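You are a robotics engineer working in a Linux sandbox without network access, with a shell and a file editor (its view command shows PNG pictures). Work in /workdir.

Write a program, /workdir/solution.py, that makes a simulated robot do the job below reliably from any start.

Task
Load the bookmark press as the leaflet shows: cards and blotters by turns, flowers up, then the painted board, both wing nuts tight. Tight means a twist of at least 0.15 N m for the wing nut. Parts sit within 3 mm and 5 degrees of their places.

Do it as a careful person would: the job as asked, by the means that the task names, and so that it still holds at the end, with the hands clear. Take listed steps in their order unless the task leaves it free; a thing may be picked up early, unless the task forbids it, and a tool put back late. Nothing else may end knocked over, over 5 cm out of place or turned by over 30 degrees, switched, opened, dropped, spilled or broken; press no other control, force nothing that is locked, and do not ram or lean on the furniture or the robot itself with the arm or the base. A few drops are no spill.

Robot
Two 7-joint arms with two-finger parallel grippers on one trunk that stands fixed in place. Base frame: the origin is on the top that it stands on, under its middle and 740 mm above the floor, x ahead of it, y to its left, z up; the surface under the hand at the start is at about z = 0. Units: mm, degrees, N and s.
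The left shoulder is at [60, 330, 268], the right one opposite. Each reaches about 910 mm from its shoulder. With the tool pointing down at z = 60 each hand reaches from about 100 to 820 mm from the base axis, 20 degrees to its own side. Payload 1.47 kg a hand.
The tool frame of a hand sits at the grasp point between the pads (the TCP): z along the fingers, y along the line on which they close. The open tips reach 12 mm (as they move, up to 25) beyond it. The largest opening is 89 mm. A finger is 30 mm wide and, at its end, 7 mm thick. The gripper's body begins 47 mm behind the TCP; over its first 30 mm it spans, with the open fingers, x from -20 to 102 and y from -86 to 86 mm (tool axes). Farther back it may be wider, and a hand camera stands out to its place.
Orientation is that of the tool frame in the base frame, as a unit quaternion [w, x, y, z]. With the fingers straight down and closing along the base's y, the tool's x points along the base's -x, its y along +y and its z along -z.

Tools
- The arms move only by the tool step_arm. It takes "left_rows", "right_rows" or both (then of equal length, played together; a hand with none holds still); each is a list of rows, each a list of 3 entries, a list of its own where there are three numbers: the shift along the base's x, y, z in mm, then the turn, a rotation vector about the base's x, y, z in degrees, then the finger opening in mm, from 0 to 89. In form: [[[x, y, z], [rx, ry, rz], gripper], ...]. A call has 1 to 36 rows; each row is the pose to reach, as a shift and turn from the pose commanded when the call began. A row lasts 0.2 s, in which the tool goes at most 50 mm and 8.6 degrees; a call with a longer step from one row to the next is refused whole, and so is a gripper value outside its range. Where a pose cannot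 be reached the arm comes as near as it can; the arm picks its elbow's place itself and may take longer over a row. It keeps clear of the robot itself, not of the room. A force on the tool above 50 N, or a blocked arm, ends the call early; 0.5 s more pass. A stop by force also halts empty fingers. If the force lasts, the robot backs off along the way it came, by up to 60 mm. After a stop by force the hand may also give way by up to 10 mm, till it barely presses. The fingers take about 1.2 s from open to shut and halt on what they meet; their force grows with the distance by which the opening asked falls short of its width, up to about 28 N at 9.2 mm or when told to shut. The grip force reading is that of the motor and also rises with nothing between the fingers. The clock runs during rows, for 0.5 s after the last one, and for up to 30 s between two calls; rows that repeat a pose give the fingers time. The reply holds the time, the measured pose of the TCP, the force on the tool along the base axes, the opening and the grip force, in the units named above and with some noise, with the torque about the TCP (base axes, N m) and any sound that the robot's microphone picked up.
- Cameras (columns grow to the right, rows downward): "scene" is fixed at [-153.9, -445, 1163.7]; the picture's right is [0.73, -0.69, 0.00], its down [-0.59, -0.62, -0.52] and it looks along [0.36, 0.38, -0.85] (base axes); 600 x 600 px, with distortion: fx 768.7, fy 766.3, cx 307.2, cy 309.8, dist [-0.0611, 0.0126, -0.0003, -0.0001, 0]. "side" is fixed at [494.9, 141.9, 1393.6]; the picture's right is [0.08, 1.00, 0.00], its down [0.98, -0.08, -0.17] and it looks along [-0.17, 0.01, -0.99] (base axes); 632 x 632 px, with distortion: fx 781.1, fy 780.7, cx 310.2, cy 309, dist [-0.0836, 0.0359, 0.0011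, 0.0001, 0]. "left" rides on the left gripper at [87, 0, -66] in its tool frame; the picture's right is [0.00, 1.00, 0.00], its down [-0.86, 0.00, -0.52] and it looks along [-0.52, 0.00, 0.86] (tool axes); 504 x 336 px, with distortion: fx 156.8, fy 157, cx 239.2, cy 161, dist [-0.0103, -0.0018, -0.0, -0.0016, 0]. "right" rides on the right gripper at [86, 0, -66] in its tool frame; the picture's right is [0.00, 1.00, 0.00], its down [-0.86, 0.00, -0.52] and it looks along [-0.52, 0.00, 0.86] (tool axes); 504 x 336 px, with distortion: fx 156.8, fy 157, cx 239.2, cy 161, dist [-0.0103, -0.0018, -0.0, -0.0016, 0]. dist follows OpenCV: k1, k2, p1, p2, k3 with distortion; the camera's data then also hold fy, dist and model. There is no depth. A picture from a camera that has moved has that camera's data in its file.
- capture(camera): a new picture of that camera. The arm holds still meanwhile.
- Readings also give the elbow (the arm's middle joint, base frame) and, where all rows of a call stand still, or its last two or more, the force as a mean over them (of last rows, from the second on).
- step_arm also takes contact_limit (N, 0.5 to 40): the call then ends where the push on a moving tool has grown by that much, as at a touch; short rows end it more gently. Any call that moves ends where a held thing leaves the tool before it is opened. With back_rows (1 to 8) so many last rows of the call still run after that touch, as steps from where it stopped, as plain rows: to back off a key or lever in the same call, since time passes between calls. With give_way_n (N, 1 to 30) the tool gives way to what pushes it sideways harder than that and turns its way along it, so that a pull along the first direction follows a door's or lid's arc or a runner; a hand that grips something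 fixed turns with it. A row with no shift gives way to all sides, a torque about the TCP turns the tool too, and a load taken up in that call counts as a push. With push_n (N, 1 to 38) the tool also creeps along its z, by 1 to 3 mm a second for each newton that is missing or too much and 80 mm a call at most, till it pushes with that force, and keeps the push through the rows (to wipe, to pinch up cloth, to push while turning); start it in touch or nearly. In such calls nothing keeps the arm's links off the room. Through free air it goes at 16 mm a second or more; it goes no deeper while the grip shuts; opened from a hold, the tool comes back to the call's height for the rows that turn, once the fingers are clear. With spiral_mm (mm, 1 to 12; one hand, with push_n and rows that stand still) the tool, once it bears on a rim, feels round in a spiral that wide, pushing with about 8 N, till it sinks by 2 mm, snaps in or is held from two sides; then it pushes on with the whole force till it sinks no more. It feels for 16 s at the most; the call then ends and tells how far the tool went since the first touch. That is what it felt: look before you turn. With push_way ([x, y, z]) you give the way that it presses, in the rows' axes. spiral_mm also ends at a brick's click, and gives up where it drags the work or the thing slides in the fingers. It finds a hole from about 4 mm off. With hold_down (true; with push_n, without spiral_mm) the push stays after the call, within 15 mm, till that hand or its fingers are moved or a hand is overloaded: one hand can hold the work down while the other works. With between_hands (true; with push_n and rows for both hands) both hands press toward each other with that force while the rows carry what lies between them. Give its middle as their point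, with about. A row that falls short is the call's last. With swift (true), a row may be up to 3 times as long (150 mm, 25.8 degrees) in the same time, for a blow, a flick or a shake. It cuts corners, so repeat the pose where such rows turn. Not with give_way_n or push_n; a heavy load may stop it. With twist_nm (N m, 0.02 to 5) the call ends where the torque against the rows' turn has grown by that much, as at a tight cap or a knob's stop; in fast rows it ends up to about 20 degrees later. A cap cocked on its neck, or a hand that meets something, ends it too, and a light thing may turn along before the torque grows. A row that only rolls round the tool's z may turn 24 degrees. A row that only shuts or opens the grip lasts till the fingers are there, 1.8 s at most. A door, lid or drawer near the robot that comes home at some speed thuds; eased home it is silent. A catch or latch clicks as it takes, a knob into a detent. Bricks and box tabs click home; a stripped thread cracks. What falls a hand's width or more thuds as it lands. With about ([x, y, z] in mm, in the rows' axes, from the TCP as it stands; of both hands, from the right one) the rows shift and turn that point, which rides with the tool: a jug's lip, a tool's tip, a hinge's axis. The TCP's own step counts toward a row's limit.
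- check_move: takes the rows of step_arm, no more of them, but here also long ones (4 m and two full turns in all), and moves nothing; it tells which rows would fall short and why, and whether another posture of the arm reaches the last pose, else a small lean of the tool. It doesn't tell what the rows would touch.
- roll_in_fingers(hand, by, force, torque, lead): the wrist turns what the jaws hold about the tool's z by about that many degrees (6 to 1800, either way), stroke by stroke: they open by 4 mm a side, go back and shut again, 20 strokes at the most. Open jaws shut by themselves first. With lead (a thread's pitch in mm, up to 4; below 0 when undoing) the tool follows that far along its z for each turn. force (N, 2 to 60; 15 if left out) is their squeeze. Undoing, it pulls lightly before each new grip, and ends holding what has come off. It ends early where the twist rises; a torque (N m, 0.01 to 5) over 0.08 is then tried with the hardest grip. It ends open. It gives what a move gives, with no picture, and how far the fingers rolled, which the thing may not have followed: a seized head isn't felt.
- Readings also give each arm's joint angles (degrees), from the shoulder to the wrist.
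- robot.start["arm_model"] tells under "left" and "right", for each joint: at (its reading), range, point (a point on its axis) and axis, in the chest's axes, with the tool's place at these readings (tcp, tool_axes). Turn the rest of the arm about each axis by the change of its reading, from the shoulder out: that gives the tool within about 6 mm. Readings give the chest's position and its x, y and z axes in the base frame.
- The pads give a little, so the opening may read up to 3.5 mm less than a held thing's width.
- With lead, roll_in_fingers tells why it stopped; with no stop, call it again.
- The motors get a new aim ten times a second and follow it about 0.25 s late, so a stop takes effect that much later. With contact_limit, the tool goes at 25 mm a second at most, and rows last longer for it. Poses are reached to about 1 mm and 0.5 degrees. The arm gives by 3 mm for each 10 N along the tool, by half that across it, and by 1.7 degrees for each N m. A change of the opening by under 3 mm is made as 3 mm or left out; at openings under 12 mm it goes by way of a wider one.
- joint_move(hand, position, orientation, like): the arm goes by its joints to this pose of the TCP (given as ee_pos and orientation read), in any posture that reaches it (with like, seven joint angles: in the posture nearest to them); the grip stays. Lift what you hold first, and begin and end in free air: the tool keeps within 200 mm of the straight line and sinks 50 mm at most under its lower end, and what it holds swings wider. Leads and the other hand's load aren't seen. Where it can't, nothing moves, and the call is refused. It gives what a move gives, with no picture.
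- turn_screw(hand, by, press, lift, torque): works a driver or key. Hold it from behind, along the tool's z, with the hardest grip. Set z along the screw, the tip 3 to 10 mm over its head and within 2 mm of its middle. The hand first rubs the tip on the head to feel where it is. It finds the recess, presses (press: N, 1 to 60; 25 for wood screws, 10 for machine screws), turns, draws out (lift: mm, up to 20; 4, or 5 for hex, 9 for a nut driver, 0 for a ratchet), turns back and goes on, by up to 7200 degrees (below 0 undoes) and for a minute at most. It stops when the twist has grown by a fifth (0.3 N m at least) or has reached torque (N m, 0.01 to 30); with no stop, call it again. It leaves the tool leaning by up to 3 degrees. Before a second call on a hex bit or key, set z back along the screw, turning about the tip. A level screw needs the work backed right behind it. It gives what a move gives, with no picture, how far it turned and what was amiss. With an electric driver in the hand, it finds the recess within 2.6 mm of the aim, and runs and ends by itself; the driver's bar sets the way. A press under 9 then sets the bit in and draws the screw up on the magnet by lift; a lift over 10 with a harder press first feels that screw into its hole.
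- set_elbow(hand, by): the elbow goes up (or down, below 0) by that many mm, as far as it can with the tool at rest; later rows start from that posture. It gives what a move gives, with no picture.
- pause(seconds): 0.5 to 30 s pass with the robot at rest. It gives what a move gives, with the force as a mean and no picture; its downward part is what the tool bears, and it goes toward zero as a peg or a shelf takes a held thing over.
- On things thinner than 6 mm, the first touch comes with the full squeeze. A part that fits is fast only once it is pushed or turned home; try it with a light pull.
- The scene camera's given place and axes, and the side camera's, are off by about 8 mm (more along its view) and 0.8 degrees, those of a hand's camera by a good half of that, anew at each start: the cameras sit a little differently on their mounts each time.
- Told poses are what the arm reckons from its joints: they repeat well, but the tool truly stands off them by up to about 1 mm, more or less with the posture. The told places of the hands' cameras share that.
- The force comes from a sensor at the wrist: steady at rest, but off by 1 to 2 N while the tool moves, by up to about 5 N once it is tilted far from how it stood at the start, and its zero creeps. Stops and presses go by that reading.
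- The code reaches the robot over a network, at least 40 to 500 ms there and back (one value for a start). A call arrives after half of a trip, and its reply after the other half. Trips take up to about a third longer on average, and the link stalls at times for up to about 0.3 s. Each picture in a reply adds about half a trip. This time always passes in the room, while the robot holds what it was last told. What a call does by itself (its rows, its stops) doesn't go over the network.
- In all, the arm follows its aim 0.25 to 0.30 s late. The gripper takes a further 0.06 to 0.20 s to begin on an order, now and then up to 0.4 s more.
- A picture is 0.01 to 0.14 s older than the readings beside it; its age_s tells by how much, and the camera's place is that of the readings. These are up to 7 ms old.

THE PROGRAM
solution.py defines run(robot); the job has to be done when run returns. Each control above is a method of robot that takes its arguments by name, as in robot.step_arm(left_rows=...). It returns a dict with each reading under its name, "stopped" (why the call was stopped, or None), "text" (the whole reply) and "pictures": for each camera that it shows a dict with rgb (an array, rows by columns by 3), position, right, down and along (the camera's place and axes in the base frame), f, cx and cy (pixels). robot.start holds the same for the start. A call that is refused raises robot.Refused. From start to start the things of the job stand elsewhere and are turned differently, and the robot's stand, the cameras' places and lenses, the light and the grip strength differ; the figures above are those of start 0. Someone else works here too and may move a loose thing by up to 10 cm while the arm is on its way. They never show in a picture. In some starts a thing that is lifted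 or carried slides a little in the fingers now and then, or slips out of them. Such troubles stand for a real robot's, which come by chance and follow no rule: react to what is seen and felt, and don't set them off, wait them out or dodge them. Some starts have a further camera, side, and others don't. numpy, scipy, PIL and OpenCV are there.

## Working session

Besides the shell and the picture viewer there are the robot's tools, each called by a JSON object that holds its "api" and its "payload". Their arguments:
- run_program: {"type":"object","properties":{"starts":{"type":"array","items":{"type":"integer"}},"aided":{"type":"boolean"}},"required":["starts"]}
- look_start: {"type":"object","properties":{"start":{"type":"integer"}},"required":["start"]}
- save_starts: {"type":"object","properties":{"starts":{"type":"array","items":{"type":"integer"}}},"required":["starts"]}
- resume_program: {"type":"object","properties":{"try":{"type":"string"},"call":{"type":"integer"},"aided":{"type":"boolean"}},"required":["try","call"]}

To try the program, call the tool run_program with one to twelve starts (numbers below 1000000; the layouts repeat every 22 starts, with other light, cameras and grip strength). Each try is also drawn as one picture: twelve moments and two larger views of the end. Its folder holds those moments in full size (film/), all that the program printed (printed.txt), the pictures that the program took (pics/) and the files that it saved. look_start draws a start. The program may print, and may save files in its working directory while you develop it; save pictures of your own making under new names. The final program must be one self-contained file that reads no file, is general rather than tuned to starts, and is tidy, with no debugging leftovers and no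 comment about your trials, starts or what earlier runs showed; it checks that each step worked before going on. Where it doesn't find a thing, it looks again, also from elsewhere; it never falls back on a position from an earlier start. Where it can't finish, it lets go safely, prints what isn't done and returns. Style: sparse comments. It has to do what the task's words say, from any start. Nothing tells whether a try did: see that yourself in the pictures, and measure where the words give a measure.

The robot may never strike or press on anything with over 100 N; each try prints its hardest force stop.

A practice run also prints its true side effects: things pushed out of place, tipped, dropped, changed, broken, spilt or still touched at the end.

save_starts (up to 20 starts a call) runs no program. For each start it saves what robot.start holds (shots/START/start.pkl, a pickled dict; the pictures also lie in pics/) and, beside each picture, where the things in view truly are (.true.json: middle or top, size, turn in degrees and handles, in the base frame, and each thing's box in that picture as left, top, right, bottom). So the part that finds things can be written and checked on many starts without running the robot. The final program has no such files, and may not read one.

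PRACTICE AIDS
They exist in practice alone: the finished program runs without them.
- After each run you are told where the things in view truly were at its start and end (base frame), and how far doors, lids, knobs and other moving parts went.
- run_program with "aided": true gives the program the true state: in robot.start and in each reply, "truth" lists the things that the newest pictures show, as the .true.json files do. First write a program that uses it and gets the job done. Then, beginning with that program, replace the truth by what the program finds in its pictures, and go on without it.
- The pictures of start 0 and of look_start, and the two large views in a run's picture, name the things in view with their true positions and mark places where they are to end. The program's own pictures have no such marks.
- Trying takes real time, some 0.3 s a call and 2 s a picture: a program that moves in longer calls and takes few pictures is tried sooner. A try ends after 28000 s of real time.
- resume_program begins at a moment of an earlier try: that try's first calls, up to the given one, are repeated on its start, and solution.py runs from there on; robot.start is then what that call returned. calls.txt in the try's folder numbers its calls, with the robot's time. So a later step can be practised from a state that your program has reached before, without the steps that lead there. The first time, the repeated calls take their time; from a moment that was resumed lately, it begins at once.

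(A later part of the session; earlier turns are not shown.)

```bash
cd /workdir && sed -n 1,260p dev/src/g_job.py
```

```text
# ---------------------------------------------------------------- the job

TIP_DEPTH = {"base": 12.0, "card": 9.0, "daisy": 8.0, "fern": 8.0, "board": 9.0}
# grasps in a sheet's frame: both ways round, from its middle toward the camera's end, the last one leaning
GRASPS = compose(offset(yaw=[[0], [180]]), offset(np.r_[-4:-75:-10, -74], pitch=[0] * 8 + [-20])).reshape(-1, 6)
PAD_CORNERS = grid([-PAD_HALF, PAD_HALF], [-HALF_WIDTH, HALF_WIDTH], [-tip_reach(SHEET_HOLD)])
# the outer sides of the fingers on their way to a sheet's edges
FINGERS = np.vstack([grid([-PAD_HALF, 0, PAD_HALF], [-y, y], [z])
                     for y, z in ((28, -21.8), (34, -19.5), (41, -19.5), (50, 5), (60, 15))])
GRASP_COSTS = length(GRASPS[:, :2]) / 60 - GRASPS[:, 4] / 25
SURVEY = ((330, 480, 235), (340, 250, 235), (310, 20, 235), (190, 30, 170))
WING_GRIP_HEIGHT = 34.0
STEEPEST_PITCH, LOWEST_PITCH = 65.0, -29.0
TIGHT, TIGHT_ENOUGH = 0.28, 0.2


class Job:
    def __init__(self, robot):
        self.room = Room(robot.start)
        self.refused = robot.Refused
        self.arms = left, right = [Arm(robot, side, self.room) for side in ("left", "right")]
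        left.other, right.other = right, left
        self.layers, self.layers_wanted = 0, 0
        self.sheets, self.nuts, self.press_shots = {}, [], []
        self.surveys, self.stale, self.setbacks = 0, True, 0
        self.origin, self.stray = None, None
        self.started = set()
        self.random = np.random.default_rng(0)

    def steps(self):
        yield "finding the press and making room for the hands", self.ready_press
        yield "taking the painted board off the blotters", self.clear_blotters
        for number in range(1, len(STACK)):
            yield f"layer {number} ({STACK[number]})", partial(self.load_layer, number)
        for name, end in (("first", -1), ("second", 1)):
            yield f"the {name} wing nut", partial(self.fasten, end)

    def persist(self, step, tries=12):
        self.stray = None
        for self.setbacks in range(tries):
            try:
                self.let_go()
                if self.stale:
                    self.clear_press()
                    self.survey()
                return step()
            except (Trouble, self.refused) as trouble:
                dbg('TROUBLE', trouble)
                if self.setbacks == tries - 1:
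                    raise
                print(f"Looking again: {trouble}.")
                self.stale = True

    def whim(self, *shape):
        """Random costs that grow with each setback, so that a failed choice isn't made again and again."""
        return 0.5 * min(self.setbacks, 6) * self.random.random(shape)

    def let_go(self):
        """Puts down whatever a hand still holds."""
        for arm in self.arms:
            if arm.load:
                arm.stay(3)
            if arm.load and self.holds(arm):
                if arm.load == "nut":
                    arm.approach(self.nut_spots(arm, np.arange(0, 360, 45)) + offset(z=70))
                    arm.sink(20)
                else:
                    self.set_aside(arm, back=True)
            if arm.load or arm.asked_gap < NUT_OPEN:
                self.release(arm, max(NUT_OPEN, arm.gap + 18))

    @staticmethod
    def holds(arm):
        return arm.gap > arm.asked_gap + 1.5

    def release(self, arm, gap):
        if arm.load:
            self.stray = arm.load, offset(*arm.pose[:2], 25, arm.pose[3])
        arm.load = None
        arm.grip(min(gap, WIDE_OPEN))
        arm.rise(30, 15)

    # ------------------------------------------------------------ finding things

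    def survey(self):
        """Looks over the whole table, each time from other places."""
        shots = []
        for arm in sorted(self.arms, key=lambda arm: -length(arm.pose[:3] - arm.rest[:3])):
            arm.park()
            arm.grip(WIDE_OPEN)
            own = []
            for x, y, z in SURVEY:
                shifts = self.random.uniform(-1, 1, (12, 6)) * [25, 25, 15, 12, 5, 0]
                arm.approach(offset(x, arm.sign * y, z, arm.sign * -95, 22) + shifts, np.arange(12) / 20)
                own.append(arm.shoot())
            if not self.surveys:
                arm.gains[:] = colour_gains(own[1:])
            shots += own
        self.surveys += 1
        self.room.learn(shots)
        spotted = {kind: [pose for pose in spot_sheets(shots, kind, top, MAP_LOW, MAP_HIGH, 7) if self.room.on_table(pose)]
                   for kind, top in (("base", 14), ("card", 22), ("daisy", 20), ("fern", 20), ("board", 28))}
        self.find_press(sum((spotted[kind] for kind in STACK[self.layers:self.layers_wanted + 1]), []))
        self.sheets = {kind: [pose for pose in spotted[kind] if sheet_distance(self.room.press, pose[None, :3]) > -15]
                       for kind in STACK[self.layers + 1:]}
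        if self.stray and self.stray[0] in self.sheets:
            kind, place = self.stray
            self.sheets[kind] = sorted(self.sheets[kind], key=lambda pose: length(pose[:2] - place[:2])) + [place]
        self.nuts = self.nut_places(shots + self.press_shots)
        self.stale = False
        dbg('survey', {k: [p[[0, 1, 3]].round().tolist() for p in v] for k, v in self.sheets.items()})

    def nut_places(self, shots):
        """Where loose nuts may lie, the likeliest first."""
        press = self.room.press
        points = cells(MAP_LOW, MAP_HIGH, 2, 7)
        points[..., 2] += press[2] * (sheet_distance(press, points) < 0)
        allowed = self.room.on_table(points) & (bolt_distance(press, points) > 10)
        for end in self.started:
            allowed &= length((points - to_world(press, [[end * HOLE_X, 0, 0]]))[..., :2]) > 24
        for pose in sum(self.sheets.values(), [press] * (self.layers < len(STACK) - 1)):
            allowed &= sheet_distance(pose, points) > 8
        return spot_nuts(shots, points, allowed, 8)

    def handiest(self, place):
        """The arm with more freedom above the place."""
        around = offset(*place[:2], 80, np.arange(0, 360, 30))
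        return min(self.arms, key=lambda arm: np.minimum(arm.strain(around), 1.5).sum()
                   + length(place[:2] - arm.links.shoulder[:2]) / 100 + 2 * self.whim())

    def find_press(self, candidates):
        known = self.room.press
        if known is not None:
            candidates = [known] + [pose for pose in candidates if 40 < length(pose[:2] - known[:2]) < 130]
        for pose in candidates[:5]:
            self.room.press = pose if known is None else offset(*pose[:3], known[3] + wrap(pose[3] - known[3], 180))
            with suppress(Trouble):
                return self.measure_press(self.handiest(pose))
        self.room.press = known
        raise Trouble("the press is not to be seen")

    def measure_press(self, arm, count=2, yaw=None):
        """Measures the press as this arm sees it. The first time, also the camera's mount."""
        for _ in range(3):
            guess = self.room.press
            points = to_world(guess, WHOLE_SHEET)
            if arm.calibrated:
                shots = arm.views(points, count, (110, 130, 150), yaw=yaw, turning=1.5 * (yaw is None))
            else:
                shots = arm.views(points, 3, (190,), (0, 20), turning=1.5) + arm.views(points, 4, (75,), turning=1.5)
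            if not self.read_press(arm, shots):
                break
            if length(relative(guess, self.room.press)) < 20:
                arm.calibrated = True
                return self.room.press
        raise Trouble("the press is not as it should be")

    def read_press(self, arm, shots):
        """Notes the press's pose and its layers, if the pictures show them. The first card is left to the touch."""
        for layers in range(self.layers_wanted, self.layers - 1, -1):
            press = fit_press(shots, layers, self.room.press, not arm.calibrated)
            if press is not None:
                dbg('press', arm.side, layers, press, '' if arm.calibrated else arm.mount, truth(arm, 'base'))
                self.layers = layers if layers > 1 else self.layers
                self.room.press, self.press_shots = offset(*press[:2], TOPS[self.layers], press[3]), shots
                return True
        return False

    def feel_first_card(self, arm):
        """A card looks like the base, so the height of the stack has to tell whether it is on."""
        height = self.touch(arm, self.room.press)
        dbg('felt', height)
        arm.rise(50)
        misses = np.abs(height - TOPS[:2])
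        if misses.min() > 2.5:
            raise Trouble("the stack is not as high as it should be")
        self.layers = self.layers_wanted = int(misses.argmin())
        self.room.press[2] = TOPS[self.layers]

    # ------------------------------------------------------------ sheets

    @staticmethod
    def sheet_grasps(kind, sheet):
        """The ways to take a sheet by its long edges."""
        sheet = sheet - offset(roll=sheet[..., 5] * (np.abs(sheet[..., 5]) < 6))
        grasps = compose(sheet[..., None, :], GRASPS + offset(z=tip_reach(SHEET_HOLD) - TIP_DEPTH[kind]))
        return grasps + offset(z=np.maximum(0, 0.5 - to_world(grasps, PAD_CORNERS)[..., 2].min(-1)))

    def grasp_strains(self, arm, kind, sheet):
        return arm.strain(self.sheet_grasps(kind, sheet), SHEET_HAND)

    def plan_pick(self, kind, sheet, target=None, extra=0):
        """The better arm to take a sheet, perhaps to a target, and its cost of each grasp; or None."""
        plans = []
        for arm in self.arms:
            costs = GRASP_COSTS + extra + self.whim(len(GRASPS)) / 3
            if target is not None:
                costs += np.tile(self.grasp_strains(arm, kind, target).reshape(2, -1).min(0), 2)
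            least = (costs + self.grasp_strains(arm, kind, sheet)).min()
            plans.append((least + length(sheet[:2] - arm.links.shoulder[:2]) / 1000 + self.whim(), arm, costs))
        least, arm, costs = min(plans, key=lambda plan: plan[0])
        return (arm, costs) if np.isfinite(least) else None

    def close_in(self, arm, costs, kind, sheet):
        """Measures a sheet from two sides and goes above it; returns its pose and the grasp if it is still there."""
        for attempt in range(4):
            yaw = sheet[3] + GRASPS[(costs + self.grasp_strains(arm, kind, sheet)).argmin(), 3]
            shots = arm.views(to_world(sheet, WHOLE_SHEET), 2, (110, 130, 150), yaw=yaw)
            before, sheet = sheet, sheet_near(shots, kind, sheet, self.room.press)
            if sheet is None:
                raise Trouble(f"the {kind} is not where it was")
            dbg('sheet', sheet, truth(arm, kind, sheet))
            if sheet[2] < THICKNESS[kind] + 2:
                sheet[4:] = 0
            grasps = self.sheet_grasps(kind, sheet)
            prints = to_world(grasps, grid(np.arange(-18, 19, 3), [-41, -34, 34, 41], [-17]))
            blocked = mosaic(shots, prints)[..., [WOOD, YELLOW, PINK]].sum(-1).mean(-1) * (THICKNESS[kind] < 5)
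            arm.asked_gap = SHEET_OPEN
            grasp = grasps[arm.approach(grasps, costs + np.minimum(10 * blocked, 1.5), above=45)]
            dbg('grasp', relative(sheet, grasp), blocked)
            again, fit = fit_sheet([arm.shoot()], kind, sheet, FLAT, kind == "base")
            if fit > FAIR_FIT and length(relative(sheet, again)) < 4 or attempt and length(sheet[:3] - before[:3]) < 4:
                return sheet, grasp
        raise Trouble(f"the {kind} does not lie still")

    def pick_sheet(self, kind, sheet, plan=None):
        """Lifts a sheet; returns the arm that holds it."""
        plan = plan or self.plan_pick(kind, sheet)
        if plan is None:
            raise Trouble(f"the {kind} is out of reach")
        arm, costs = plan
        for _ in range(5):
            sheet, grasp = self.close_in(arm, costs, kind, sheet)
            free_side = self.pinch_sheet(arm, sheet, grasp)
            if self.lift_sheet(arm, kind, sheet):
                self.origin = sheet
                return arm
            if free_side.any() and kind != "base":
                sheet = self.drag_sheet(arm, sheet, 12 * free_side)
        raise Trouble(f"the {kind} does not stay in the fingers")

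    @staticmethod
    def pinch_sheet(arm, sheet, grasp):
        """Shuts the fingers on a sheet's edges, pressing them down meanwhile if they rest on something.
        Returns the direction away from the finger that bore more."""
        flat = sheet[2] < 7
        idle = touch = arm.moment
        if arm.feel(grasp + offset(z=2 * flat), 4.5, 4) or flat:
            arm.stay(6, push_n=5)
            touch, arm.asked_gap = arm.moment, SHEET_GRIP
            arm.stay(6, push_n=8)
        else:
            arm.grip(SHEET_GRIP)
        return np.sign((idle - touch) @ heading(grasp[3])) * heading(grasp[3] + 90)

    def lift_sheet(self, arm, kind, sheet):
        """Tells whether the pinched sheet came up; lets go if not."""
        arm.load, arm.held = kind, relative(arm.pose, sheet)
```

```bash
cd /workdir && sed -n 261,500p dev/src/g_job.py
```

```text
        if abs(arm.held[3]) > 90:
            arm.held = compose(arm.held, offset(yaw=180))
        arm.held *= [1, 0, 1, 0, 1, 0]
        if abs(arm.gap - SHEET_HOLD) < 2:
            arm.run(between([arm.aim, arm.aim + offset(z=25)], 10))
            if self.holds(arm):
                return True
        self.release(arm, SHEET_OPEN)
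        return False

    @staticmethod
    def touch(arm, sheet):
        """Sets the nearly shut fingers down on a sheet's middle; returns the height of what they meet."""
        reach = tip_reach(TOUCH_GAP)
        arm.grip(TOUCH_GAP)
        arm.approach(offset(*sheet[:2], BOLT_TOP + 18 + reach, sheet[3] + np.arange(0, 360, 90)), np.array([0, 1, 0, 1]))
        if not arm.sink(sheet[2] + 9 + reach, 4.5):
            arm.sink(reach, 1.5)
        return arm.pose[2] - reach

    def drag_sheet(self, arm, sheet, shift):
        """Slides a sheet along under the finger tips; returns about where it then lies."""
        self.touch(arm, sheet + offset(*10 * unit(shift)))
        arm.stay(3, push_n=5)
        arm.run(between([arm.aim, arm.aim + offset(*shift)], 3), push_n=5)
        arm.rise(40, 20)
        return offset(*sheet[:3] + shift, sheet[3])

    def clear_press(self):
        """Takes away a sheet that has fallen on the press or against it."""
        if self.stray is None or self.stray[0] not in STACK[self.layers + 1:]:
            return
        kind, missed = self.stray[0], False
        for _ in range(6):
            arm = self.handiest(self.room.press)
            shots = arm.views(to_world(self.room.press, WHOLE_SHEET * [1.1, 2, 0]), 3, (130, 160), turning=1)
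            if self.read_press(arm, shots) and self.layers == self.layers_wanted > 1 and STACK[self.layers] == kind:
                return
            sheet = fit_fallen(shots, kind, self.room.press, STACK[self.layers])
            dbg('truly', truth(arm, kind, self.room.press), truth(arm, 'base'))
            if sheet is None:
                return
            grasps = self.sheet_grasps(kind, sheet)
            grasps[:, 2] += self.room.overlap(to_world(grasps, FINGERS))
            bites = -to_local(sheet, to_world(grasps, PAD_CORNERS))[..., 2].reshape(-1, 2, 2).min(1).max(1)
            plan = self.plan_pick(kind, sheet, extra=np.where(bites > 1.2, np.maximum(0, 6 - bites) / 2, np.inf))
            dbg('bites', bites)
            if plan is None or missed and bites.max() < 5:
                self.part_from_press(arm, sheet)
                missed = False
                continue
            arm, costs = plan
            arm.asked_gap = SHEET_OPEN
            grasp = grasps[arm.approach(grasps, costs, above=55)]
            dbg('grasp', relative(sheet, grasp))
            self.pinch_sheet(arm, sheet, grasp - offset(z=1))
            missed = not self.lift_sheet(arm, kind, sheet)
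            if not missed:
                arm.run(between([arm.aim, arm.aim + offset(z=30)], 10))
                self.set_aside(arm)
                return

    def part_from_press(self, arm, sheet):
        """Drags the sheet away from the press, or the press from it if there is more room for that."""
        press = self.room.press
        x, y, _ = to_local(press, sheet[:3])[0]
        away = axes_of(press) @ [x - np.clip(x, -72, 72), y, 0]
        shift = unit(away) * max(15, 80 - length(away))
        fronts = [to_world(pose, sheet_points(0, (9, 1)) * [1, 0, 0]) + way + 32 * unit(way)
                  for pose, way in ((sheet, shift), (press, -shift))]
        blocked = (self.room.free_radius(np.array(fronts), []) == 0).mean(1) + self.whim(2) / 4
        dbg('part', shift, blocked)
        if blocked[0] < blocked[1] + 0.2:
            self.drag_sheet(arm, sheet, shift)
        else:
            self.room.press = self.drag_sheet(arm, press, -shift)

    def sheet_in_hand(self, arm, freedom):
        """Measures the held sheet's pose in the hand's frame."""
        kind = arm.load
        if not self.holds(arm):
            raise Trouble(f"the {kind} slipped out")
        shot = arm.shoot()
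        for shift in offset([0, 0, 0, 12, -12], pitch=[0, 12, -12, 0, 0]):
            guess = compose(arm.pose, arm.held * [1, 0, 1, 0, 1, 0] + shift)
            pose, fit = fit_outline([shot], kind, guess, freedom)
            if fit > FAIR_FIT:
                dbg('held', relative(arm.pose, pose), round(fit, 2))
                return relative(arm.pose, pose)
        raise Trouble(f"the {kind} is askew in the fingers")

    def taken(self):
        sheets = sum(self.sheets.values(), [self.room.press])
        return [(pose, True) for pose in sheets if pose is not None] + [(place, False) for place in self.nuts[:3]]

    def sheet_spots(self, kind, near):
        """Free places on the table for a sheet, and their costs."""
        x, y, yaw = grid(np.arange(100, 600, 20), np.arange(-620, 601, 20), np.arange(0, 180, 15)).T
        spots = offset(x + near[0] % 20, y + near[1] % 20, THICKNESS[kind], yaw + near[3])
        room = self.room.free_radius(to_world(spots, grid(np.arange(-80, 81, 20), [0], [0])), self.taken()).min(1)
        costs = length(spots[:, :2] - near[:2]) / 300 + 3 * np.exp((45 - room) / 15)
        if self.room.press is not None:
            costs += 3 * np.exp(-sheet_distance(self.room.press, spots[:, :3]) / 100)
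        order = np.argsort(costs)
        order = order[room[order] > 42][:900]
        if not len(order):
            raise Trouble(f"there is no free place for the {kind}")
        return spots[order], costs[order]

    def set_aside(self, arm, rate=lambda spots: 0, back=False):
        """Lays the held sheet on the table, or back where it lay; returns where."""
        kind, origin, self.origin = arm.load, self.origin, None
        back &= origin is not None
        spots, costs = (origin[None], 0) if back else self.sheet_spots(kind, compose(arm.pose, arm.held))
        costs = np.tile(costs + rate(spots), 2)
        spots = np.vstack([spots, compose(spots, offset(yaw=180))])
        hands = compose(spots, inverse(arm.held))
        k = arm.approach(hands, costs + 3 * (GRASP_COSTS + self.grasp_strains(arm, kind, spots)).min(-1), above=25)
        if not self.holds(arm):
            raise Trouble(f"the {kind} slipped out")
        arm.sink(hands[k, 2] - 2, 3)
        self.release(arm, SHEET_OPEN)
        return spots[k]

    @staticmethod
    def bolt_strains(arm, press, end):
        """Hand poses on a bolt, each with the strain of a clockwise half turn from there."""
        x, y, _ = np.moveaxis(to_world(press, [[end * HOLE_X, 0, 0]]), -1, 0)
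        hands = offset(x, y, BOLT_TOP + WING_GRIP_HEIGHT - 8, np.arange(0, 360, 30))
        strain = arm.strain(hands, NARROW_HAND)
        wrist = arm.links.natural(hands.reshape(-1, 6))[:, 6].reshape(strain.shape)
        midway = np.abs(np.roll(wrist, 3, -1))
        return hands, np.max([np.roll(strain, k, -1) for k in range(7)], 0) + np.where(midway < 75, midway / 1000, np.inf)

    def press_strain(self, presses):
        ways = presses[..., None, :] + offset(z=30, yaw=[0, 180])
        laying = sum(arm.strain(ways, SHEET_HAND).min(-1) for arm in self.arms)
        return laying + sum(np.min([self.bolt_strains(arm, presses, end)[1].min(-1) for arm in self.arms], 0)
                            for end in (-1, 1))

    def ready_press(self):
        """Shifts the press, by as little as will do, if it stands too near the robot or the leaflet."""
        def rate(spots):
            far = (length(spots[:, :2] - press[:2]) > 46) | (np.abs(wrap(spots[:, 3] - press[3], 180)) > 20)
            return 3 * self.press_strain(spots) + 3 * far

        press = self.room.press
        dbg('press strain', self.press_strain(press))
        if self.press_strain(press) > 0.8:
            arm = self.pick_sheet("base", press)
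            self.room.bare |= sheet_distance(press, self.room.points) < 8
            self.room.press = None
            arm.calibrated = arm.other.calibrated = False
            self.room.press = self.set_aside(arm, rate)
        for arm in self.arms:
            if not arm.calibrated:
                self.measure_press(arm)

    def loose(self, kind):
        if not self.sheets[kind]:
            raise Trouble(f"no {kind} is to be seen")
        if self.setbacks > 1:
            self.sheets[kind].insert(0, self.sheets[kind].pop(self.setbacks % min(3, len(self.sheets[kind]))))
        return self.sheets[kind][0]

    def clear_blotters(self):
        board = self.loose("board")
        blotters = self.sheets["daisy"][:1] + self.sheets["fern"][:1]
        apart = len(blotters) == 2 and min(sheet_distance(b, to_world(board, PLAIN_PARTS)).min() for b in blotters) > 30
        if not apart and self.room.free_radius(to_world(board, grid([-80, 80], [-42, 42], [0])), []).min() == 0:
            arm = self.pick_sheet("board", board)
            self.sheets["board"] = [self.set_aside(arm)]
            shots = arm.views(to_world(board, PLAIN_PARTS), 1, (200,), (20,))
            for kind in ("daisy", "fern"):
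                self.sheets[kind] = spot_sheets(shots, kind, 20, board[:2] - 330, board[:2] + 330, 1) or self.sheets[kind]

    def load_layer(self, number):
        kind = STACK[number]
        if self.layers_wanted == number == 1:
            self.feel_first_card(self.handiest(self.room.press))
        if self.layers == number:
            return
        sheet = self.loose(kind)
        target = self.room.press + offset(z=15)
        plan = self.plan_pick(kind, sheet, target)
        if plan is None:
            giver = self.pick_sheet(kind, sheet)
            plan = giver.other, GRASP_COSTS
            sheet = self.set_aside(giver, lambda spots: 3 * self.grasp_strains(giver.other, kind, spots)[:, 0])
        arm, costs = plan
        press = self.sight_press(arm)
        wrists = arm.links.natural(np.vstack([press, self.sheet_grasps(kind, sheet)]))[:, 6]
        self.pick_sheet(kind, sheet, (arm, costs + np.abs(wrists[1:] - wrists[0]) / 300))
        self.sheets[kind].pop(0)
        self.layers_wanted = number
        self.thread_sheet(arm, press)
        self.measure_press(arm, yaw=arm.pose[3])
        if number == 1:
            self.feel_first_card(arm)
        if self.layers < number:
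            raise Trouble(f"the {kind} is not on the stack")

    def sight_press(self, arm):
        """Measures the press from as near as the camera sees a held sheet, so that the errors of both cancel."""
        flips, lookout = offset(yaw=[0, 180]), offset(-4, 0, 20)
        hands = compose(self.room.press + flips, lookout)
        costs = (arm.strain(hands, SHEET_HAND) + np.minimum(arm.strain(hands + offset(z=70)), 2)
                 + np.abs(arm.links.natural(hands)[:, 6]) / 300 + self.whim(2) / 3)
        flip = flips[costs.argmin()]
        press = self.measure_press(arm, yaw=hands[costs.argmin(), 3]) + flip
        hand = compose(press, lookout)
        arm.approach(hand[None], above=80 - hand[2])
        arm.sink(hand[2], 5)
        seen, fit = fit_outline([arm.shoot()], STACK[self.layers], press, KNOWN, True)
        dbg('sight', relative(press, seen), fit)
        return offset(*seen[:2], press[2], seen[3]) if fit > FAIR_FIT else press

    def thread_sheet(self, arm, press):
        """Brings both holes of the held sheet over the bolts and lets it down on the stack."""
        kind = arm.load
        thickness = THICKNESS[kind]
        over = offset(*press[:2], BOLT_TOP + thickness, press[3])
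        arm.approach(compose(over, inverse(arm.held))[None], above=15)
        for attempt in range(9):
            arm.held = self.sheet_in_hand(arm, PINCHED)
            trial = over + self.random.normal(0, [0.5, 0.5, 0, 0.25, 0, 0]) * np.sqrt(attempt)
            hand = compose(trial, inverse(arm.held))
            arm.move(hand + offset(z=9), 10)
            tips = to_world(hand, PAD_CORNERS)[:, 2].min()
            lowest = hand[2] - min(tips, BOLT_TOP) + press[2] + 1.5
            arm.sink(max(lowest, hand[2] - 7), 1.5)
            sheet = compose(arm.pose, self.sheet_in_hand(arm, TIPPED))
            dbg('threaded', attempt, relative(over, sheet), truth(arm, kind, sheet), truth(arm, 'base'))
            if to_world(sheet, grid([-HOLE_X, HOLE_X], [0], [-thickness]))[:, 2].max() < BOLT_TOP - 4.5:
                arm.sink(lowest, 4, 5)
                return self.release(arm, SHEET_OPEN)
            arm.move(hand + offset(z=18), 5)
        raise Trouble(f"the {kind} does not go over the bolts")
```

```bash
cd /workdir && cat dev/src/h_nuts.py dev/src/z_run.py; cat dev/build.py dev/dbg.py dev/drop_sheets.py dev/ed.py dev/ev.sh dev/o.sh dev/sh.py
```

```text
    # ------------------------------------------------------------ nuts

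    def see_nut(self, arm, near):
        """The pose of the nut near this place, or None, and the relief round it."""
        shots = arm.views(near + grid([-16, 0, 16], [-16, 0, 16], [0]), 3, near[2] + np.array([68, 88, 108]), (0, 20))
        relief = Relief(shots, near, self.room)
        around = relief.at(near + grid([-12, 0, 12], [-12, 0, 12], [0]))
        floors = [z for z in (0, TRAY_FLOOR, self.room.press[2]) if z in around] or [0, TRAY_FLOOR]
        nut, score = fit_nut(shots, near, 12, floors)
        spilling = colour_share(shots, [GREY], middle_of(nut) + 29 * heading(np.arange(0, 360, 5.0)))
        dbg('nut', arm.side, near, nut, middle_of(nut), round(score, 2), round(spilling, 2), truth(arm, 'nut', near))
        return nut if score - 1.5 * spilling > 0.16 else None, relief

    def find_nut(self):
        while self.nuts:
            place = self.nuts.pop(0)
            nut, relief = self.see_nut(self.handiest(place), place)
            if nut is not None:
                return nut, relief
        raise Trouble("no wing nut is to be seen")

    def nut_spots(self, arm, yaws):
        """A few free places where this arm can work on a nut, each with all the yaws."""
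        places = grid(np.arange(160, 600, 15), np.arange(-600, 601, 15), [0])
        room = self.room.free_radius(places, self.taken())
        places, room = places[room > 36], room[room > 36]
        strain = arm.strain(offset(places[:, :1], places[:, 1:2], WING_GRIP_HEIGHT, np.arange(0, 360, 60)))
        costs = (3 * np.minimum(strain, 1.5).mean(1) + length(places - self.room.press[:3]) / 600 + np.exp((36 - room) / 15))
        spots = []
        for k in np.argsort(costs):
            if costs[k] < costs.min() + 0.8 and all(length(places[k] - spot) > 50 for spot in spots):
                spots.append(places[k])
        if not spots:
            raise Trouble("there is no free place for the nut")
        return np.vstack([offset(*spot, yaws) for spot in spots[:12]])

    def shift_nut(self, worker, nut, relief, daring):
        """Stands a nut on its hub if a hand can, else lays it where the worker will be able to; returns where."""
        hands, gaps, doubt = nut_grasps(nut, relief.at)
        upright = axes_of(relative(hands, nut))[:, :, 2]
        pitches = np.clip(-np.degrees(np.arctan2(upright[:, 0], upright[:, 2])), LOWEST_PITCH, 45)
        stands = axes_of(compose(offset(pitch=pitches), relative(hands, nut)))[:, 2, 2] > 0.9
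        costs = 1.5 * doubt + 2.5 * ~stands + daring * self.random.random(len(hands))
        few = np.argsort(costs)[:5000]
        few = few[doubt[few] < 9]
        options = [costs[few] + arm.strain(hands[few], NARROW_HAND) + 0.5 * (arm is not worker) for arm in self.arms]
        arm = self.arms[np.argmin([option.min(initial=np.inf) + self.whim() for option in options])]
        arm.grip(38)
        k = few[arm.approach(hands[few], costs[few], above=45)]
        hand = hands[k]
        dbg('grasp', arm.side, hand, round(gaps[k]), round(doubt[k], 2), stands[k])
        arm.grip(gaps[k])
        arm.move(self.room.backed(hand, 24), 10)
        if arm.feel(self.room.backed(hand, 4), 3) or arm.feel(hand - offset(z=1.5), 1):
            arm.rise(1.5)
        arm.grip(0)
        arm.load = "nut"
        arm.run(between([arm.aim, self.room.backed(arm.aim, 40)], 10))
        if not self.holds(arm):
            self.release(arm, NUT_OPEN)
            return middle_of(nut)
        return self.lay_nut(arm, worker, relative(hand, nut), pitches[k] if stands[k] else hand[4])

    def lay_nut(self, arm, worker, held, pitch):
        spots = self.nut_spots(worker, np.arange(0, 360, 15))
        hands = offset(yaw=spots[:, 3], pitch=pitch)
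        laid = compose(hands, held)
        hands[:, 2] = -to_world(hands, grid([-PAD_HALF, PAD_HALF], [0], [-tip_reach(arm.gap)]))[..., 2].min(1)
        hands[:, :2] = (spots[:, :3] - middle_of(laid))[:, :2]
        axis = axes_of(laid)[:, None, :, 2]
        then = offset(spots[:, :1], spots[:, 1:2], 25, bearing(axis) + [-20, 0, 20], STEEPEST_PITCH)
        cramped = self.room.free_radius(then[..., :3] + 105 * heading(then[..., 3]), []) < 15
        costs = np.minimum(worker.strain(then, NARROW_HAND) + cramped, 2).sum(1) * (axis[0, 0, 2] < 0.8)
        k = arm.approach(hands, costs, above=22)
        if arm.feel(hands[k] + offset(z=6), 3) or arm.sink(hands[k, 2] + 0.5, 1):
            arm.rise(0.5)
        self.release(arm, max(NUT_OPEN, arm.gap + 12))
        return spots[k, :3] + 7 * UP

    @staticmethod
    def wing_grasps(arm, nut):
        """Hand poses on a standing nut's wing tips, those on its wings' faces, and the cost of each pair."""
        yaws, turns = grid([90, 270], [-90, 90]).T
        hands = offset(*nut[:2], nut[2] + WING_GRIP_HEIGHT, nut[3] + yaws + np.outer([0, 0.5, 1], turns))
        return hands[0], hands[2], arm.strain(hands, NARROW_HAND).sum(0)

    def is_handy(self, arm, nut, relief):
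        sweep = nut[:3] + np.vstack([radius * heading(np.arange(0, 360, 10.0)) for radius in (10, 20, 30, 38)])
        return nut[5] == 0 and relief.at(sweep).max() < nut[2] + 7 and self.wing_grasps(arm, nut)[2].min() < 3

    def take_nut(self, arm, nut):
        """Centres a standing nut by its wing tips, then takes it by the faces of its wings."""
        tips, faces, costs = self.wing_grasps(arm, nut)
        arm.asked_gap = NUT_OPEN + 4
        k = arm.approach(tips, costs, above=25)
        arm.grip(NUT_OPEN + 4)
        arm.sink(tips[k, 2] - 3, 4)
        arm.grip(26)
        centred = arm.pose
        if abs(arm.gap - 2 * WING[:, 0].max()) > 2.5:
            raise Trouble("the nut does not stand between the fingers")
        arm.grip(NUT_OPEN + 4)
        arm.move(np.r_[centred[:2], faces[k, 2:]])
        arm.grip(0)
        arm.load = "nut"
        arm.held = relative(arm.pose, np.r_[centred[:2], nut[2], arm.pose[3:]])
        dbg('taken', arm.held, truth(arm, 'nut', nut))
        arm.rise(30, 10)

    @staticmethod
    def on_wings(arm):
        return abs(arm.gap - 2 * WING_HALF) < 1.5

    @staticmethod
    def go_over_bolt(arm, hands, strains):
        """Goes above one of the poses from which a half turn is free; returns it."""
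        for _ in range(3):
            k = arm.approach(hands, 3 * strains, above=22)
            if arm.can_follow(hands[k] + offset(z=-4, yaw=np.arange(3, -184, -31))):
                return hands[k]
            strains[k] = np.inf
        raise Trouble(f"the {arm.side} hand has no room to turn")

    def start_nut(self, arm, end):
        """Sets the held nut on the bolt's tip and turns it till a light pull shows it to be fast."""
        hands, strains = self.bolt_strains(arm, self.room.press, end)
        hands[:, 2] = BOLT_TOP
        hand = self.go_over_bolt(arm, compose(hands, inverse(arm.held)), strains)
        arm.sag = np.zeros(3)
        for spiral in (0, 4, 7):
            arm.move(hand + offset(z=7), 10)
            if not self.on_wings(arm):
                raise Trouble("the nut slipped")
            arm.stay(3)
            free = arm.force[2]
            arm.sink(hand[2] - 6, 1)
            dbg('on bolt', arm.pose - hand, truth(arm, 'nut', hand), truth(arm, 'base'))
            if spiral:
                arm.stay(3, push_n=6, spiral_mm=spiral)
            start = np.r_[arm.pose[:2] if spiral else hand[:2], hand[2] - 2, hand[3:]]
            arm.load = None
            self.started.add(end)
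            self.turn_nut(arm, start, 180, 5, 22, twist_nm=0.08)
            arm.move(np.r_[start[:2], arm.pose[2] + 5, arm.aim[3:]], 2)
            arm.stay(3)
            dbg('pull', free - arm.force[2], truth(arm, 'nut', hand), truth(arm, 'base'))
            if free - arm.force[2] > 0.6:
                arm.rise(-5, 2)
                return start
            arm.load = "nut"
            self.started.remove(end)
            arm.rise(10)
        raise Trouble("the nut does not catch the thread")

    @staticmethod
    def turn_nut(arm, start, by, push, step, **options):
        """Turns clockwise under a push. The push bends the arm aside, which is learnt and made up for."""
        shift = ((start - arm.aim)[:3] - push * arm.sag) * [1, 1, 0]
        yaws = np.r_[0, np.linspace(0, -by, int(np.ceil(by / step)) + 1), [-by] * 2]
        stopped = arm.play([[shift.tolist(), [0, 0, yaw], 0] for yaw in yaws.tolist()], push_n=push, **options)
        if not stopped and push >= 10:
            arm.sag += 0.4 * ((arm.pose - start)[:3] - 0.15 * arm.force) / push
        return stopped

    def find_wings(self, arm, start):
        """Takes the wings of a nut on the bolt, near this pose; returns the pose that does, or None."""
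        for above, yaw in grid([1.5, 4.5], [0, -60, -120]):
            hand = start + offset(z=above, yaw=yaw)
            arm.move(hand)
            arm.idle_twist += (arm.moment[2] - arm.idle_twist) / 3
            arm.grip(0)
            if self.on_wings(arm):
                return hand
            arm.grip(NUT_OPEN)
        return None

    def regrip(self, arm, start):
        """Lets go of the wings and takes them again half a turn back."""
        arm.asked_gap = NUT_OPEN
        arm.run(np.tile(np.r_[start[:2], arm.pose[2] + 1, arm.aim[3:]], (4, 1)))
        back = (start[3] - arm.aim[3] + 90) % 360 - 90
        arm.play([[[0, 0, 0], [0, 0, yaw], NUT_OPEN] for yaw in np.linspace(0, back, 10)[1:].tolist()])
        if self.find_wings(arm, start) is None:
            raise Trouble("the nut is not on the bolt")

    def screw_down(self, arm, start):
        """Turns the nut down by half turns, pressing so that the loose press doesn't turn along."""
        strokes, twists = 0, None
        while strokes < 20:
            left = 180 - ((start[3] - arm.aim[3] + 90) % 360 - 90)
            if left < 5:
                if twists:
                    self.ease_off(arm, start)
                strokes += 1
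                self.regrip(arm, start + offset(z=-min(6, strokes / 2)))
            elif twists is None:
                twists = [] if self.turn_nut(arm, start, left, 10, 22, twist_nm=0.08) else None
                dbg('stroke', strokes, arm.sag, truth(arm, 'nut', start), truth(arm, 'board'))
            else:
                self.turn_nut(arm, start, min(left, 8), 34, 3)
                twists.append(arm.moment[2] - arm.idle_twist)
                dbg('tighten', twists[-1], truth(arm, 'nut', start), truth(arm, 'board'))
                if twists[-1] >= TIGHT or len(twists) > 2 and min(twists[-3:]) >= TIGHT_ENOUGH:
                    self.ease_off(arm, start)
                    return self.release(arm, NUT_OPEN)
                if len(twists) > 12 or len(twists) > 4 and twists[-1] < 0.08:
                    twists = None
        self.ease_off(arm, start)
        raise Trouble("the nut does not get tight")

    @staticmethod
    def ease_off(arm, start):
        ends = [arm.aim, np.r_[start[:2], arm.aim[2:]]]
        arm.run(np.linspace(*ends, 4)[[1, 2, 3, 3, 3, 3, 3, 3]], push_n=2)

    def fasten(self, end):
        def screwing_arm(place):
            return min(self.arms, key=lambda arm: self.bolt_strains(arm, self.room.press, end)[1].min()
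                       + length(place[:2] - arm.links.shoulder[:2]) / 1000 + self.whim())

        if end in self.started:
            arm = screwing_arm(self.room.press)
            hands, strains = self.bolt_strains(arm, self.measure_press(arm, 3), end)
            start = self.go_over_bolt(arm, hands, strains)
            arm.grip(NUT_OPEN)
            if self.find_wings(arm, start) is not None:
                return self.screw_down(arm, start + offset(z=5))
            self.started.remove(end)
        nut, relief = self.find_nut()
        arm = screwing_arm(nut)
        self.measure_press(arm, 3)
        for attempt in range(8):
            handy = self.is_handy(arm, nut, relief)
            place = middle_of(nut) if handy else self.shift_nut(arm, nut, relief, 0.5 * max(0, attempt - 1))
            nut, relief = self.see_nut(arm, place)
            if nut is None:
                raise Trouble("the nut is not where it should be")
            if self.is_handy(arm, nut, relief):
                self.take_nut(arm, nut)
                return self.screw_down(arm, self.start_nut(arm, end))
        raise Trouble("the nut does not stand up")


def run(robot):
    job = Job(robot)
    steps = list(job.steps())
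    try:
        while steps:
            dbg('STEP', steps[0][0])
            job.persist(steps[0][1])
            steps.pop(0)
        print("The press is loaded and both wing nuts are tight.")
    except (Trouble, robot.Refused) as trouble:
        print(f"Stopped: {trouble}. Not done: {', '.join(name for name, _ in steps)}.")
    for finish in (job.let_go, job.arms[0].park, job.arms[1].park):
        try:
            finish()
        except (Trouble, robot.Refused) as trouble:
            print(f"Could not clear a hand: {trouble}.")
import glob,sys,re
s=''.join(open(f).read() for f in sorted(glob.glob('/workdir/dev/src/*.py')))
if 'final' in sys.argv: s=''.join(l for l in s.splitlines(True) if not l.lstrip().startswith('dbg('))
else: s+=open('/workdir/dev/dbg.py').read()
for f in sys.argv[1:]:
    if f.endswith('.py'): s+=open(f).read()
compile(s,'solution.py','exec'); open('/workdir/solution.py','w').write(s); print(s.count('\n'),'lines')


import pickle as _pk, time as _tm, os as _os
_out=[None]; _n=[0]; _t0=_tm.time()
np.set_printoptions(suppress=True,precision=2,linewidth=250,legacy='1.25')
def dbg(*a):
    if _out[0] is None: _out[0]=open('out.txt','w',buffering=1)
    if a[0]=='STEP': a+=('real',round(_tm.time()-_t0))
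    print(*[' '.join(str(x).split()) if not isinstance(x,str) else x for x in a],file=_out[0])
def keep(picture,arm):
    _n[0]+=1
    p=dict(picture); p['rgb']=cv2.imencode('.png',np.asarray(p['rgb']))[1]
    with open('shots.pkl','ab') as f: _pk.dump((p,arm.gains,arm.mount,arm.pose,arm.gap,arm.load in THICKNESS,arm.side,_T[0]),f)
    return _n[0]-1
_T=[[]]
def truth(arm,name,near=None):
    t=[t for t in _T[0] if name in t['name'] and 'tray' not in t['name']]
    if near is not None: t.sort(key=lambda t:np.linalg.norm(np.array(t['centre'][:2])-near[:2]))
    return ('T',t[0]['centre'],t[0]['yaw'],t[0]['tilt']) if t else ''
class _Spy:
    def __init__(s,r): s.r=r; s.start=r.start; s.Refused=r.Refused
    def __getattr__(s,n):
        def f(**k):
            r=getattr(s.r,n)(**k)
            if r.get('truth'): _T[0]=r['truth']
            if n=='check_move' and 'short' in r['text']: dbg('  check',r['text'][r['text'].find('('):][:90])
            return r
        return f
_run=run
def run(robot): _run(_Spy(robot))


_thread = Job.thread_sheet
_rng = [None]; _dropped = {}
def _thread_drop(self, arm, press):
    rng = _rng[0]
    if _dropped.get(self.layers_wanted, 0) < 1 and rng.random() < 0.8:
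        _dropped[self.layers_wanted] = 1
        mode = rng.choice(4, p=[0.3, 0.2, 0.35, 0.15])
        over = offset(*press[:2], BOLT_TOP + THICKNESS[arm.load], press[3])
        hand = compose(over, inverse(arm.held))
        if mode <= 1:
            arm.approach(hand[None], above=15)
            if mode:
                arm.held = self.sheet_in_hand(arm, PINCHED)
                arm.move(compose(over + rng.normal(0, [1, 1, 0, 0.7, 0, 0]), inverse(arm.held)) + offset(z=rng.uniform(2, 9)), 10)
            else:
                arm.move(arm.aim + rng.normal(0, [1.5, 1.5, 0, 1, 0, 0]))
        else:
            k = rng.random() ** 0.7 if mode == 2 else 1.5
            hands = compose(offset(*hand[:2], 85, hand[3]), offset(rng.uniform(-70, 70, 20) * k, rng.uniform(-75, 75, 20) * k, 0, rng.uniform(-35, 35, 20) * k))
            arm.approach(hands, np.arange(20) / 3)
        where = relative(press, arm.pose)
        arm.grip(60); arm.grip(SHEET_GRIP)
        arm.rise(60); arm.shoot()
        dbg('DROP', self.layers_wanted, arm.load, mode, where, truth(arm, arm.load, arm.pose), truth(arm, 'base'))
        raise Trouble('dropped')
    _dropped[self.layers_wanted] = 1
    return _thread(self, arm, press)
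Job.thread_sheet = _thread_drop
_steps = Job.steps
Job.steps = lambda self: list(_steps(self))[:-2]
_persist = Job.persist
Job.persist = lambda self, step: _persist(self, step, 5)
_run2 = run
def run(robot):
    _rng[0] = np.random.default_rng(int(np.asarray(robot.start['pictures']['right']['rgb']).astype(int).sum()))
    _run2(robot)
import glob
def rep(a,b,n=1):
    hits=[(f,open(f).read()) for f in sorted(glob.glob('/workdir/dev/src/*.py'))]
    c=sum(s.count(a) for f,s in hits)
    assert c==n or (n==0 and c>0),(c,a)
    for f,s in hits:
        if a in s: open(f,'w').write(s.replace(a,b))
def cut(a,b,new):
    for f in sorted(glob.glob('/workdir/dev/src/*.py')):
        s=open(f).read()
        if a in s:
            assert s.count(a)==1,a
            i=s.index(a); j=len(s) if b is None else s.index(b,i+1); open(f,'w').write(s[:i]+new+s[j:]); return
    assert 0,a
#!/bin/bash
awk '/^shot/{s=$2; next} /^(DROP|TROUBLE|STEP|press |fallen|truly|bites|part|felt|grasp|threaded|bolts|sheet|nut |survey)/{print NR" #"s" "$0}' /workdir/runs/$1/out.txt | grep -v "${2:-^\$}" | cut -c1-${3:-215}
#!/bin/bash
# o.sh run pattern before after [max]
grep -v '^  elbow\|check (\|^spot\|^no route' /workdir/runs/$1/out.txt | sed -e 's/stopped in row/STOP/; s/ (\(left\|right\) hand)//; s/the force on the tool changed.*/touch/; s/; the commanded.*//; s/contact_limit/cl/' | awk '/^shot/{printf " #%s",$2; next}{printf "\n%s",$0}' | grep -m ${5:-1} -B $3 -A $4 -- "$2" | cut -c1-200
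exec(open('/workdir/dev/data.py').read())
def shots_of(run):
    f=open(glob.glob(f'/workdir/runs/{run}/shots.pkl')[0],'rb'); out=[]
    while True:
        try: p,g,m,pose,gap,hold,side,T=pickle.load(f)
        except EOFError: return out
        p['rgb']=cv2.imdecode(p['rgb'],1); s=Shot(p,g,m,pose,gap,PIL); s.side=side; s.T=T; out.append(s)
def tr(s,n): return [t for t in s.T if n in t['name'] and 'tray' not in t['name']]
if __name__=='__main__' and sys.argv[0].endswith('sh.py'):
    ims=[]
    for a in sys.argv[1:]:
        if 'start' in a: S=shots_of(a)
        elif a.endswith('l'): ims.append(PAL[S[int(a[:-1])].labels])
        else: ims.append(S[int(a)].raw)
    save('/workdir/dev/m0.png',tile(ims,2 if len(ims)<=4 else 3))
```

```bash
cd /workdir && ls -la runs/030_start13 runs/030_start0 && sed -n 205,262p runs/030_start13/out.txt | cut -c1-200
```

```text
runs/030_start0:
total 1608
drwxr-xr-x   2 agent agent    4096 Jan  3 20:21 .
drwxr-xr-x 119 agent agent    4096 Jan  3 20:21 ..
-rw-r--r--   1 agent agent   30714 Jan  1  1970 calls.txt
-rw-r--r--   1 agent agent 1380652 Jan  1  1970 film.png
-rw-r--r--   1 agent agent  118292 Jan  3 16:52 out.txt
-rw-r--r--   1 agent agent     662 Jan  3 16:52 printed.txt
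-rw-r--r--   1 agent agent   95982 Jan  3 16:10 solution.py

runs/030_start13:
total 1508
drwxr-xr-x   2 agent agent    4096 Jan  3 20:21 .
drwxr-xr-x 119 agent agent    4096 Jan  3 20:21 ..
-rw-r--r--   1 agent agent   23004 Jan  1  1970 calls.txt
-rw-r--r--   1 agent agent 1311565 Jan  1  1970 film.png
-rw-r--r--   1 agent agent   93727 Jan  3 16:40 out.txt
-rw-r--r--   1 agent agent     351 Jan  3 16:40 printed.txt
-rw-r--r--   1 agent agent   95982 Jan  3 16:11 solution.py
grasp [ 4. 2.76 19.63 180. 0. 0. ]
  r 227.8 [ 250. -133.8 32.6 -137.97 0.08 -22.08] 65.5 [-1.3, -0.5, 1.8] -0.02 {'contact_limit': 4} stopped in row 13 (right hand): touch 
  r 229.6 [ 250.9 -133.7 31.9 -138.2 -0.09 -21.76] 66.0 [0.3, -2.0, 4.4] -0.01 {'push_n': 5}  
  r 232.1 [ 250.4 -132.3 29.5 -138.15 0.02 -21.34] 51.5 [1.8, -3.0, 5.5] 0.01 {'push_n': 8}  
  r 234.1 [ 250.3 -132.2 30. -138.03 -0.05 -21.12] 66.0 [-0.5, 0.9, 1.2] 0.02   
  r 235.1 [ 248.5 -132.1 58.4 -138.12 0.05 -22.07] 66.0 [-0.5, 0.5, -0.3] 0.02   
  r 236.3 [ 248.9 -132.2 58.7 -138.12 0.05 -22.07] 88.8 [-0.3, 0.6, -0.4] 0.03   
  r 239.7 [ 246.7 -118.7 130.2 -60.1 -0.06 -0.1 ] 88.8 [-0.2, -0.1, -0.5] -0.01   
  elbow [ 67.8 -31.5 -20.4 161.4 -14. 49.4 -60.4] 4.694005355078843
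shot 36
  r 244.9 [186.8 -87. 130.3 140.01 0.04 0.11] 88.8 [0.0, -0.1, 0.1] -0.01   
  elbow [ 44.1 -33.5 19.6 162.8 14. 50.1 91.5] 4.8157715406570105
shot 37
  r 248.0 [ 262.1 -74.4 129.1 -140.01 -0.11 -0.04] 88.8 [-0.1, 0.8, -0.2] -0.01   
  elbow [ 50.6 -19.4 1. 154. 0.7 45.5 11.1] -0.013269089054119831
shot 38
fit card 3 [227.58 -90.7 16.24 40.94 -0.28 -0.04] 0.52 0.97 1.0
bolts [31 33] [31 33]
press right 1 [227.58 -90.7 18. 40.94 0. 0. ]  ('T', [228.0, -90.0, 25.0], 41.0, 0)
fallen card [-14.94 -39. 0.26 -0.1 0.04 21.98] 0.54
truly ('T', [241.0, -129.0, 12.0], -139.0, 22) ('T', [228.0, -90.0, 25.0], 41.0, 0)
bites [ 2.23 2.23 2.24 2.25 -18.99 -23.04 -18.99 -18.99 -13.99 2.22 2.21 2.21 2.2 2.19 2.19 2.18 -19.09 2.62]
part [ 26.86 -30.97 0. ] [0.12 0.05]
  r 250.7 [ 262.1 -73.7 129.8 -140.12 -0.11 -0.04] 14.0 [0.1, 0.2, 0.2] -0.01   
  r 252.8 [ 248.8 -136.7 94. -139.14 -0.07 -0.15] 14.0 [0.0, 0.5, 0.0] -0.01   
  elbow [ 49.2 -26.9 -4.2 166.8 -2.8 40.2 6.7] 0.15114427899607108
  r 255.6 [ 248.8 -137.3 48.5 -139.14 -0.07 -0.15] 14.0 [-0.1, 0.1, -0.4] 0.0 {'contact_limit': 3}  
  r 257.9 [ 249.5 -136.7 39.7 -139.14 -0.07 -0.15] 14.0 [0.1, 0.0, 1.1] 0.0 {'contact_limit': 3} stopped in row 9 (right hand): touch 
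  r 259.1 [ 250. -136.5 39.6 -139.14 0.08 -0.21] 14.0 [-1.0, -0.2, 5.3] 0.02 {'push_n': 5}  
  r 262.5 [ 275.4 -166.4 25.1 -139.04 0.01 -0.36] 14.5 [-4.2, 2.6, 8.9] -0.01 {'push_n': 5}  
  r 263.5 [ 275.9 -168.3 63.2 -139.14 0.04 -0.11] 14.0 [0.3, 0.1, 0.1] 0.0   
  r 265.3 [ 275.9 -168.2 62.9 -139.14 0.04 -0.11] 88.8 [0.2, 0.3, 0.2] -0.01   
  r 269.3 [ 245.2 -117.2 130.5 -60.26 0.17 0.3 ] 88.8 [-0.2, 0.2, -0.1] 0.0   
  elbow [ 64.6 -31.3 -16.6 161.9 -11.4 48.5 -61.9] 2.99485330685161
shot 39
  r 274.5 [185. -85.3 130.4 139.87 0.23 0.28] 88.8 [-0.2, 0.1, -0.1] 0.0   
  elbow [ 40. -34.1 24.5 162.3 17.2 50.9 89.6] 7.7442372775569766
shot 40
  r 277.5 [ 260.9 -72.2 130.2 -140.01 -0. 0. ] 88.8 [-0.5, 0.1, 0.1] 0.0   
  elbow [ 47.8 -19.4 4.4 153.9 2.1 45.5 10.5] 0.02992845374853914
shot 41
fit card 3 [227.28 -90.95 16.99 40.88 -0.35 -0.04] 0.51 0.97 1.0
bolts [31 33] [30 33]
press right 1 [227.28 -90.95 18. 40.88 0. 0. ]  ('T', [228.0, -90.0, 25.0], 41.0, 0)
fallen card [-14.54 -40.63 0.51 0.01 0.05 22.53] 0.58
truly ('T', [241.0, -130.0, 12.0], -139.0, 21) ('T', [228.0, -90.0, 25.0], 41.0, 0)
bites [ 2.16 2.17 2.18 2.18 -15.87 -18.34 -18.34 -18.33 -13.35 2.16 2.15 2.14 2.13 2.13 2.12 2.11 -18.46 2.58]
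  r 280.2 [ 263. -148.7 84.3 -139.05 -0.07 -22.55] 66.0 [-0.3, -0.5, -0.4] -0.01   
  elbow [ 48.3 -20.7 -21.7 164. 21.5 42.6 -29.6] 2.344379206259646
grasp [ 3.99 2.84 19.64 180. 0. -0. ]
  r 283.4 [ 248.8 -133.1 32.9 -139.04 -0.11 -22.45] 66.0 [-0.4, 0.4, 0.2] 0.01 {'contact_limit': 4}  
  r 284.6 [ 250.3 -133.3 34.4 -139.21 -0.01 -22.14] 51.5 [0.6, -3.0, 5.6] -0.02   
  r 286.6 [ 250.3 -133.4 34.7 -139.23 0.1 -22.1 ] 66.0 [-0.1, 0.0, -0.1] 0.01   
  r 287.6 [ 248.6 -132.5 62.6 -139.15 -0.13 -22.45] 66.0 [0.0, 0.1, 0.1] 0.02   
  r 288.9 [ 248.6 -132.7 63.2 -139.13 -0.24 -22.49] 88.8 [-0.1, 0.1, -0.3] 0.01   
  r 292.2 [ 246.5 -115.8 130.2 -60. 0.06 0.1 ] 88.8 [-0.2, -0.2, 0.0] 0.0   
  elbow [ 58.1 -29.9 -9.6 161.5 -6.5 48.1 -66. ] 0.9789973218717023
shot 42
```

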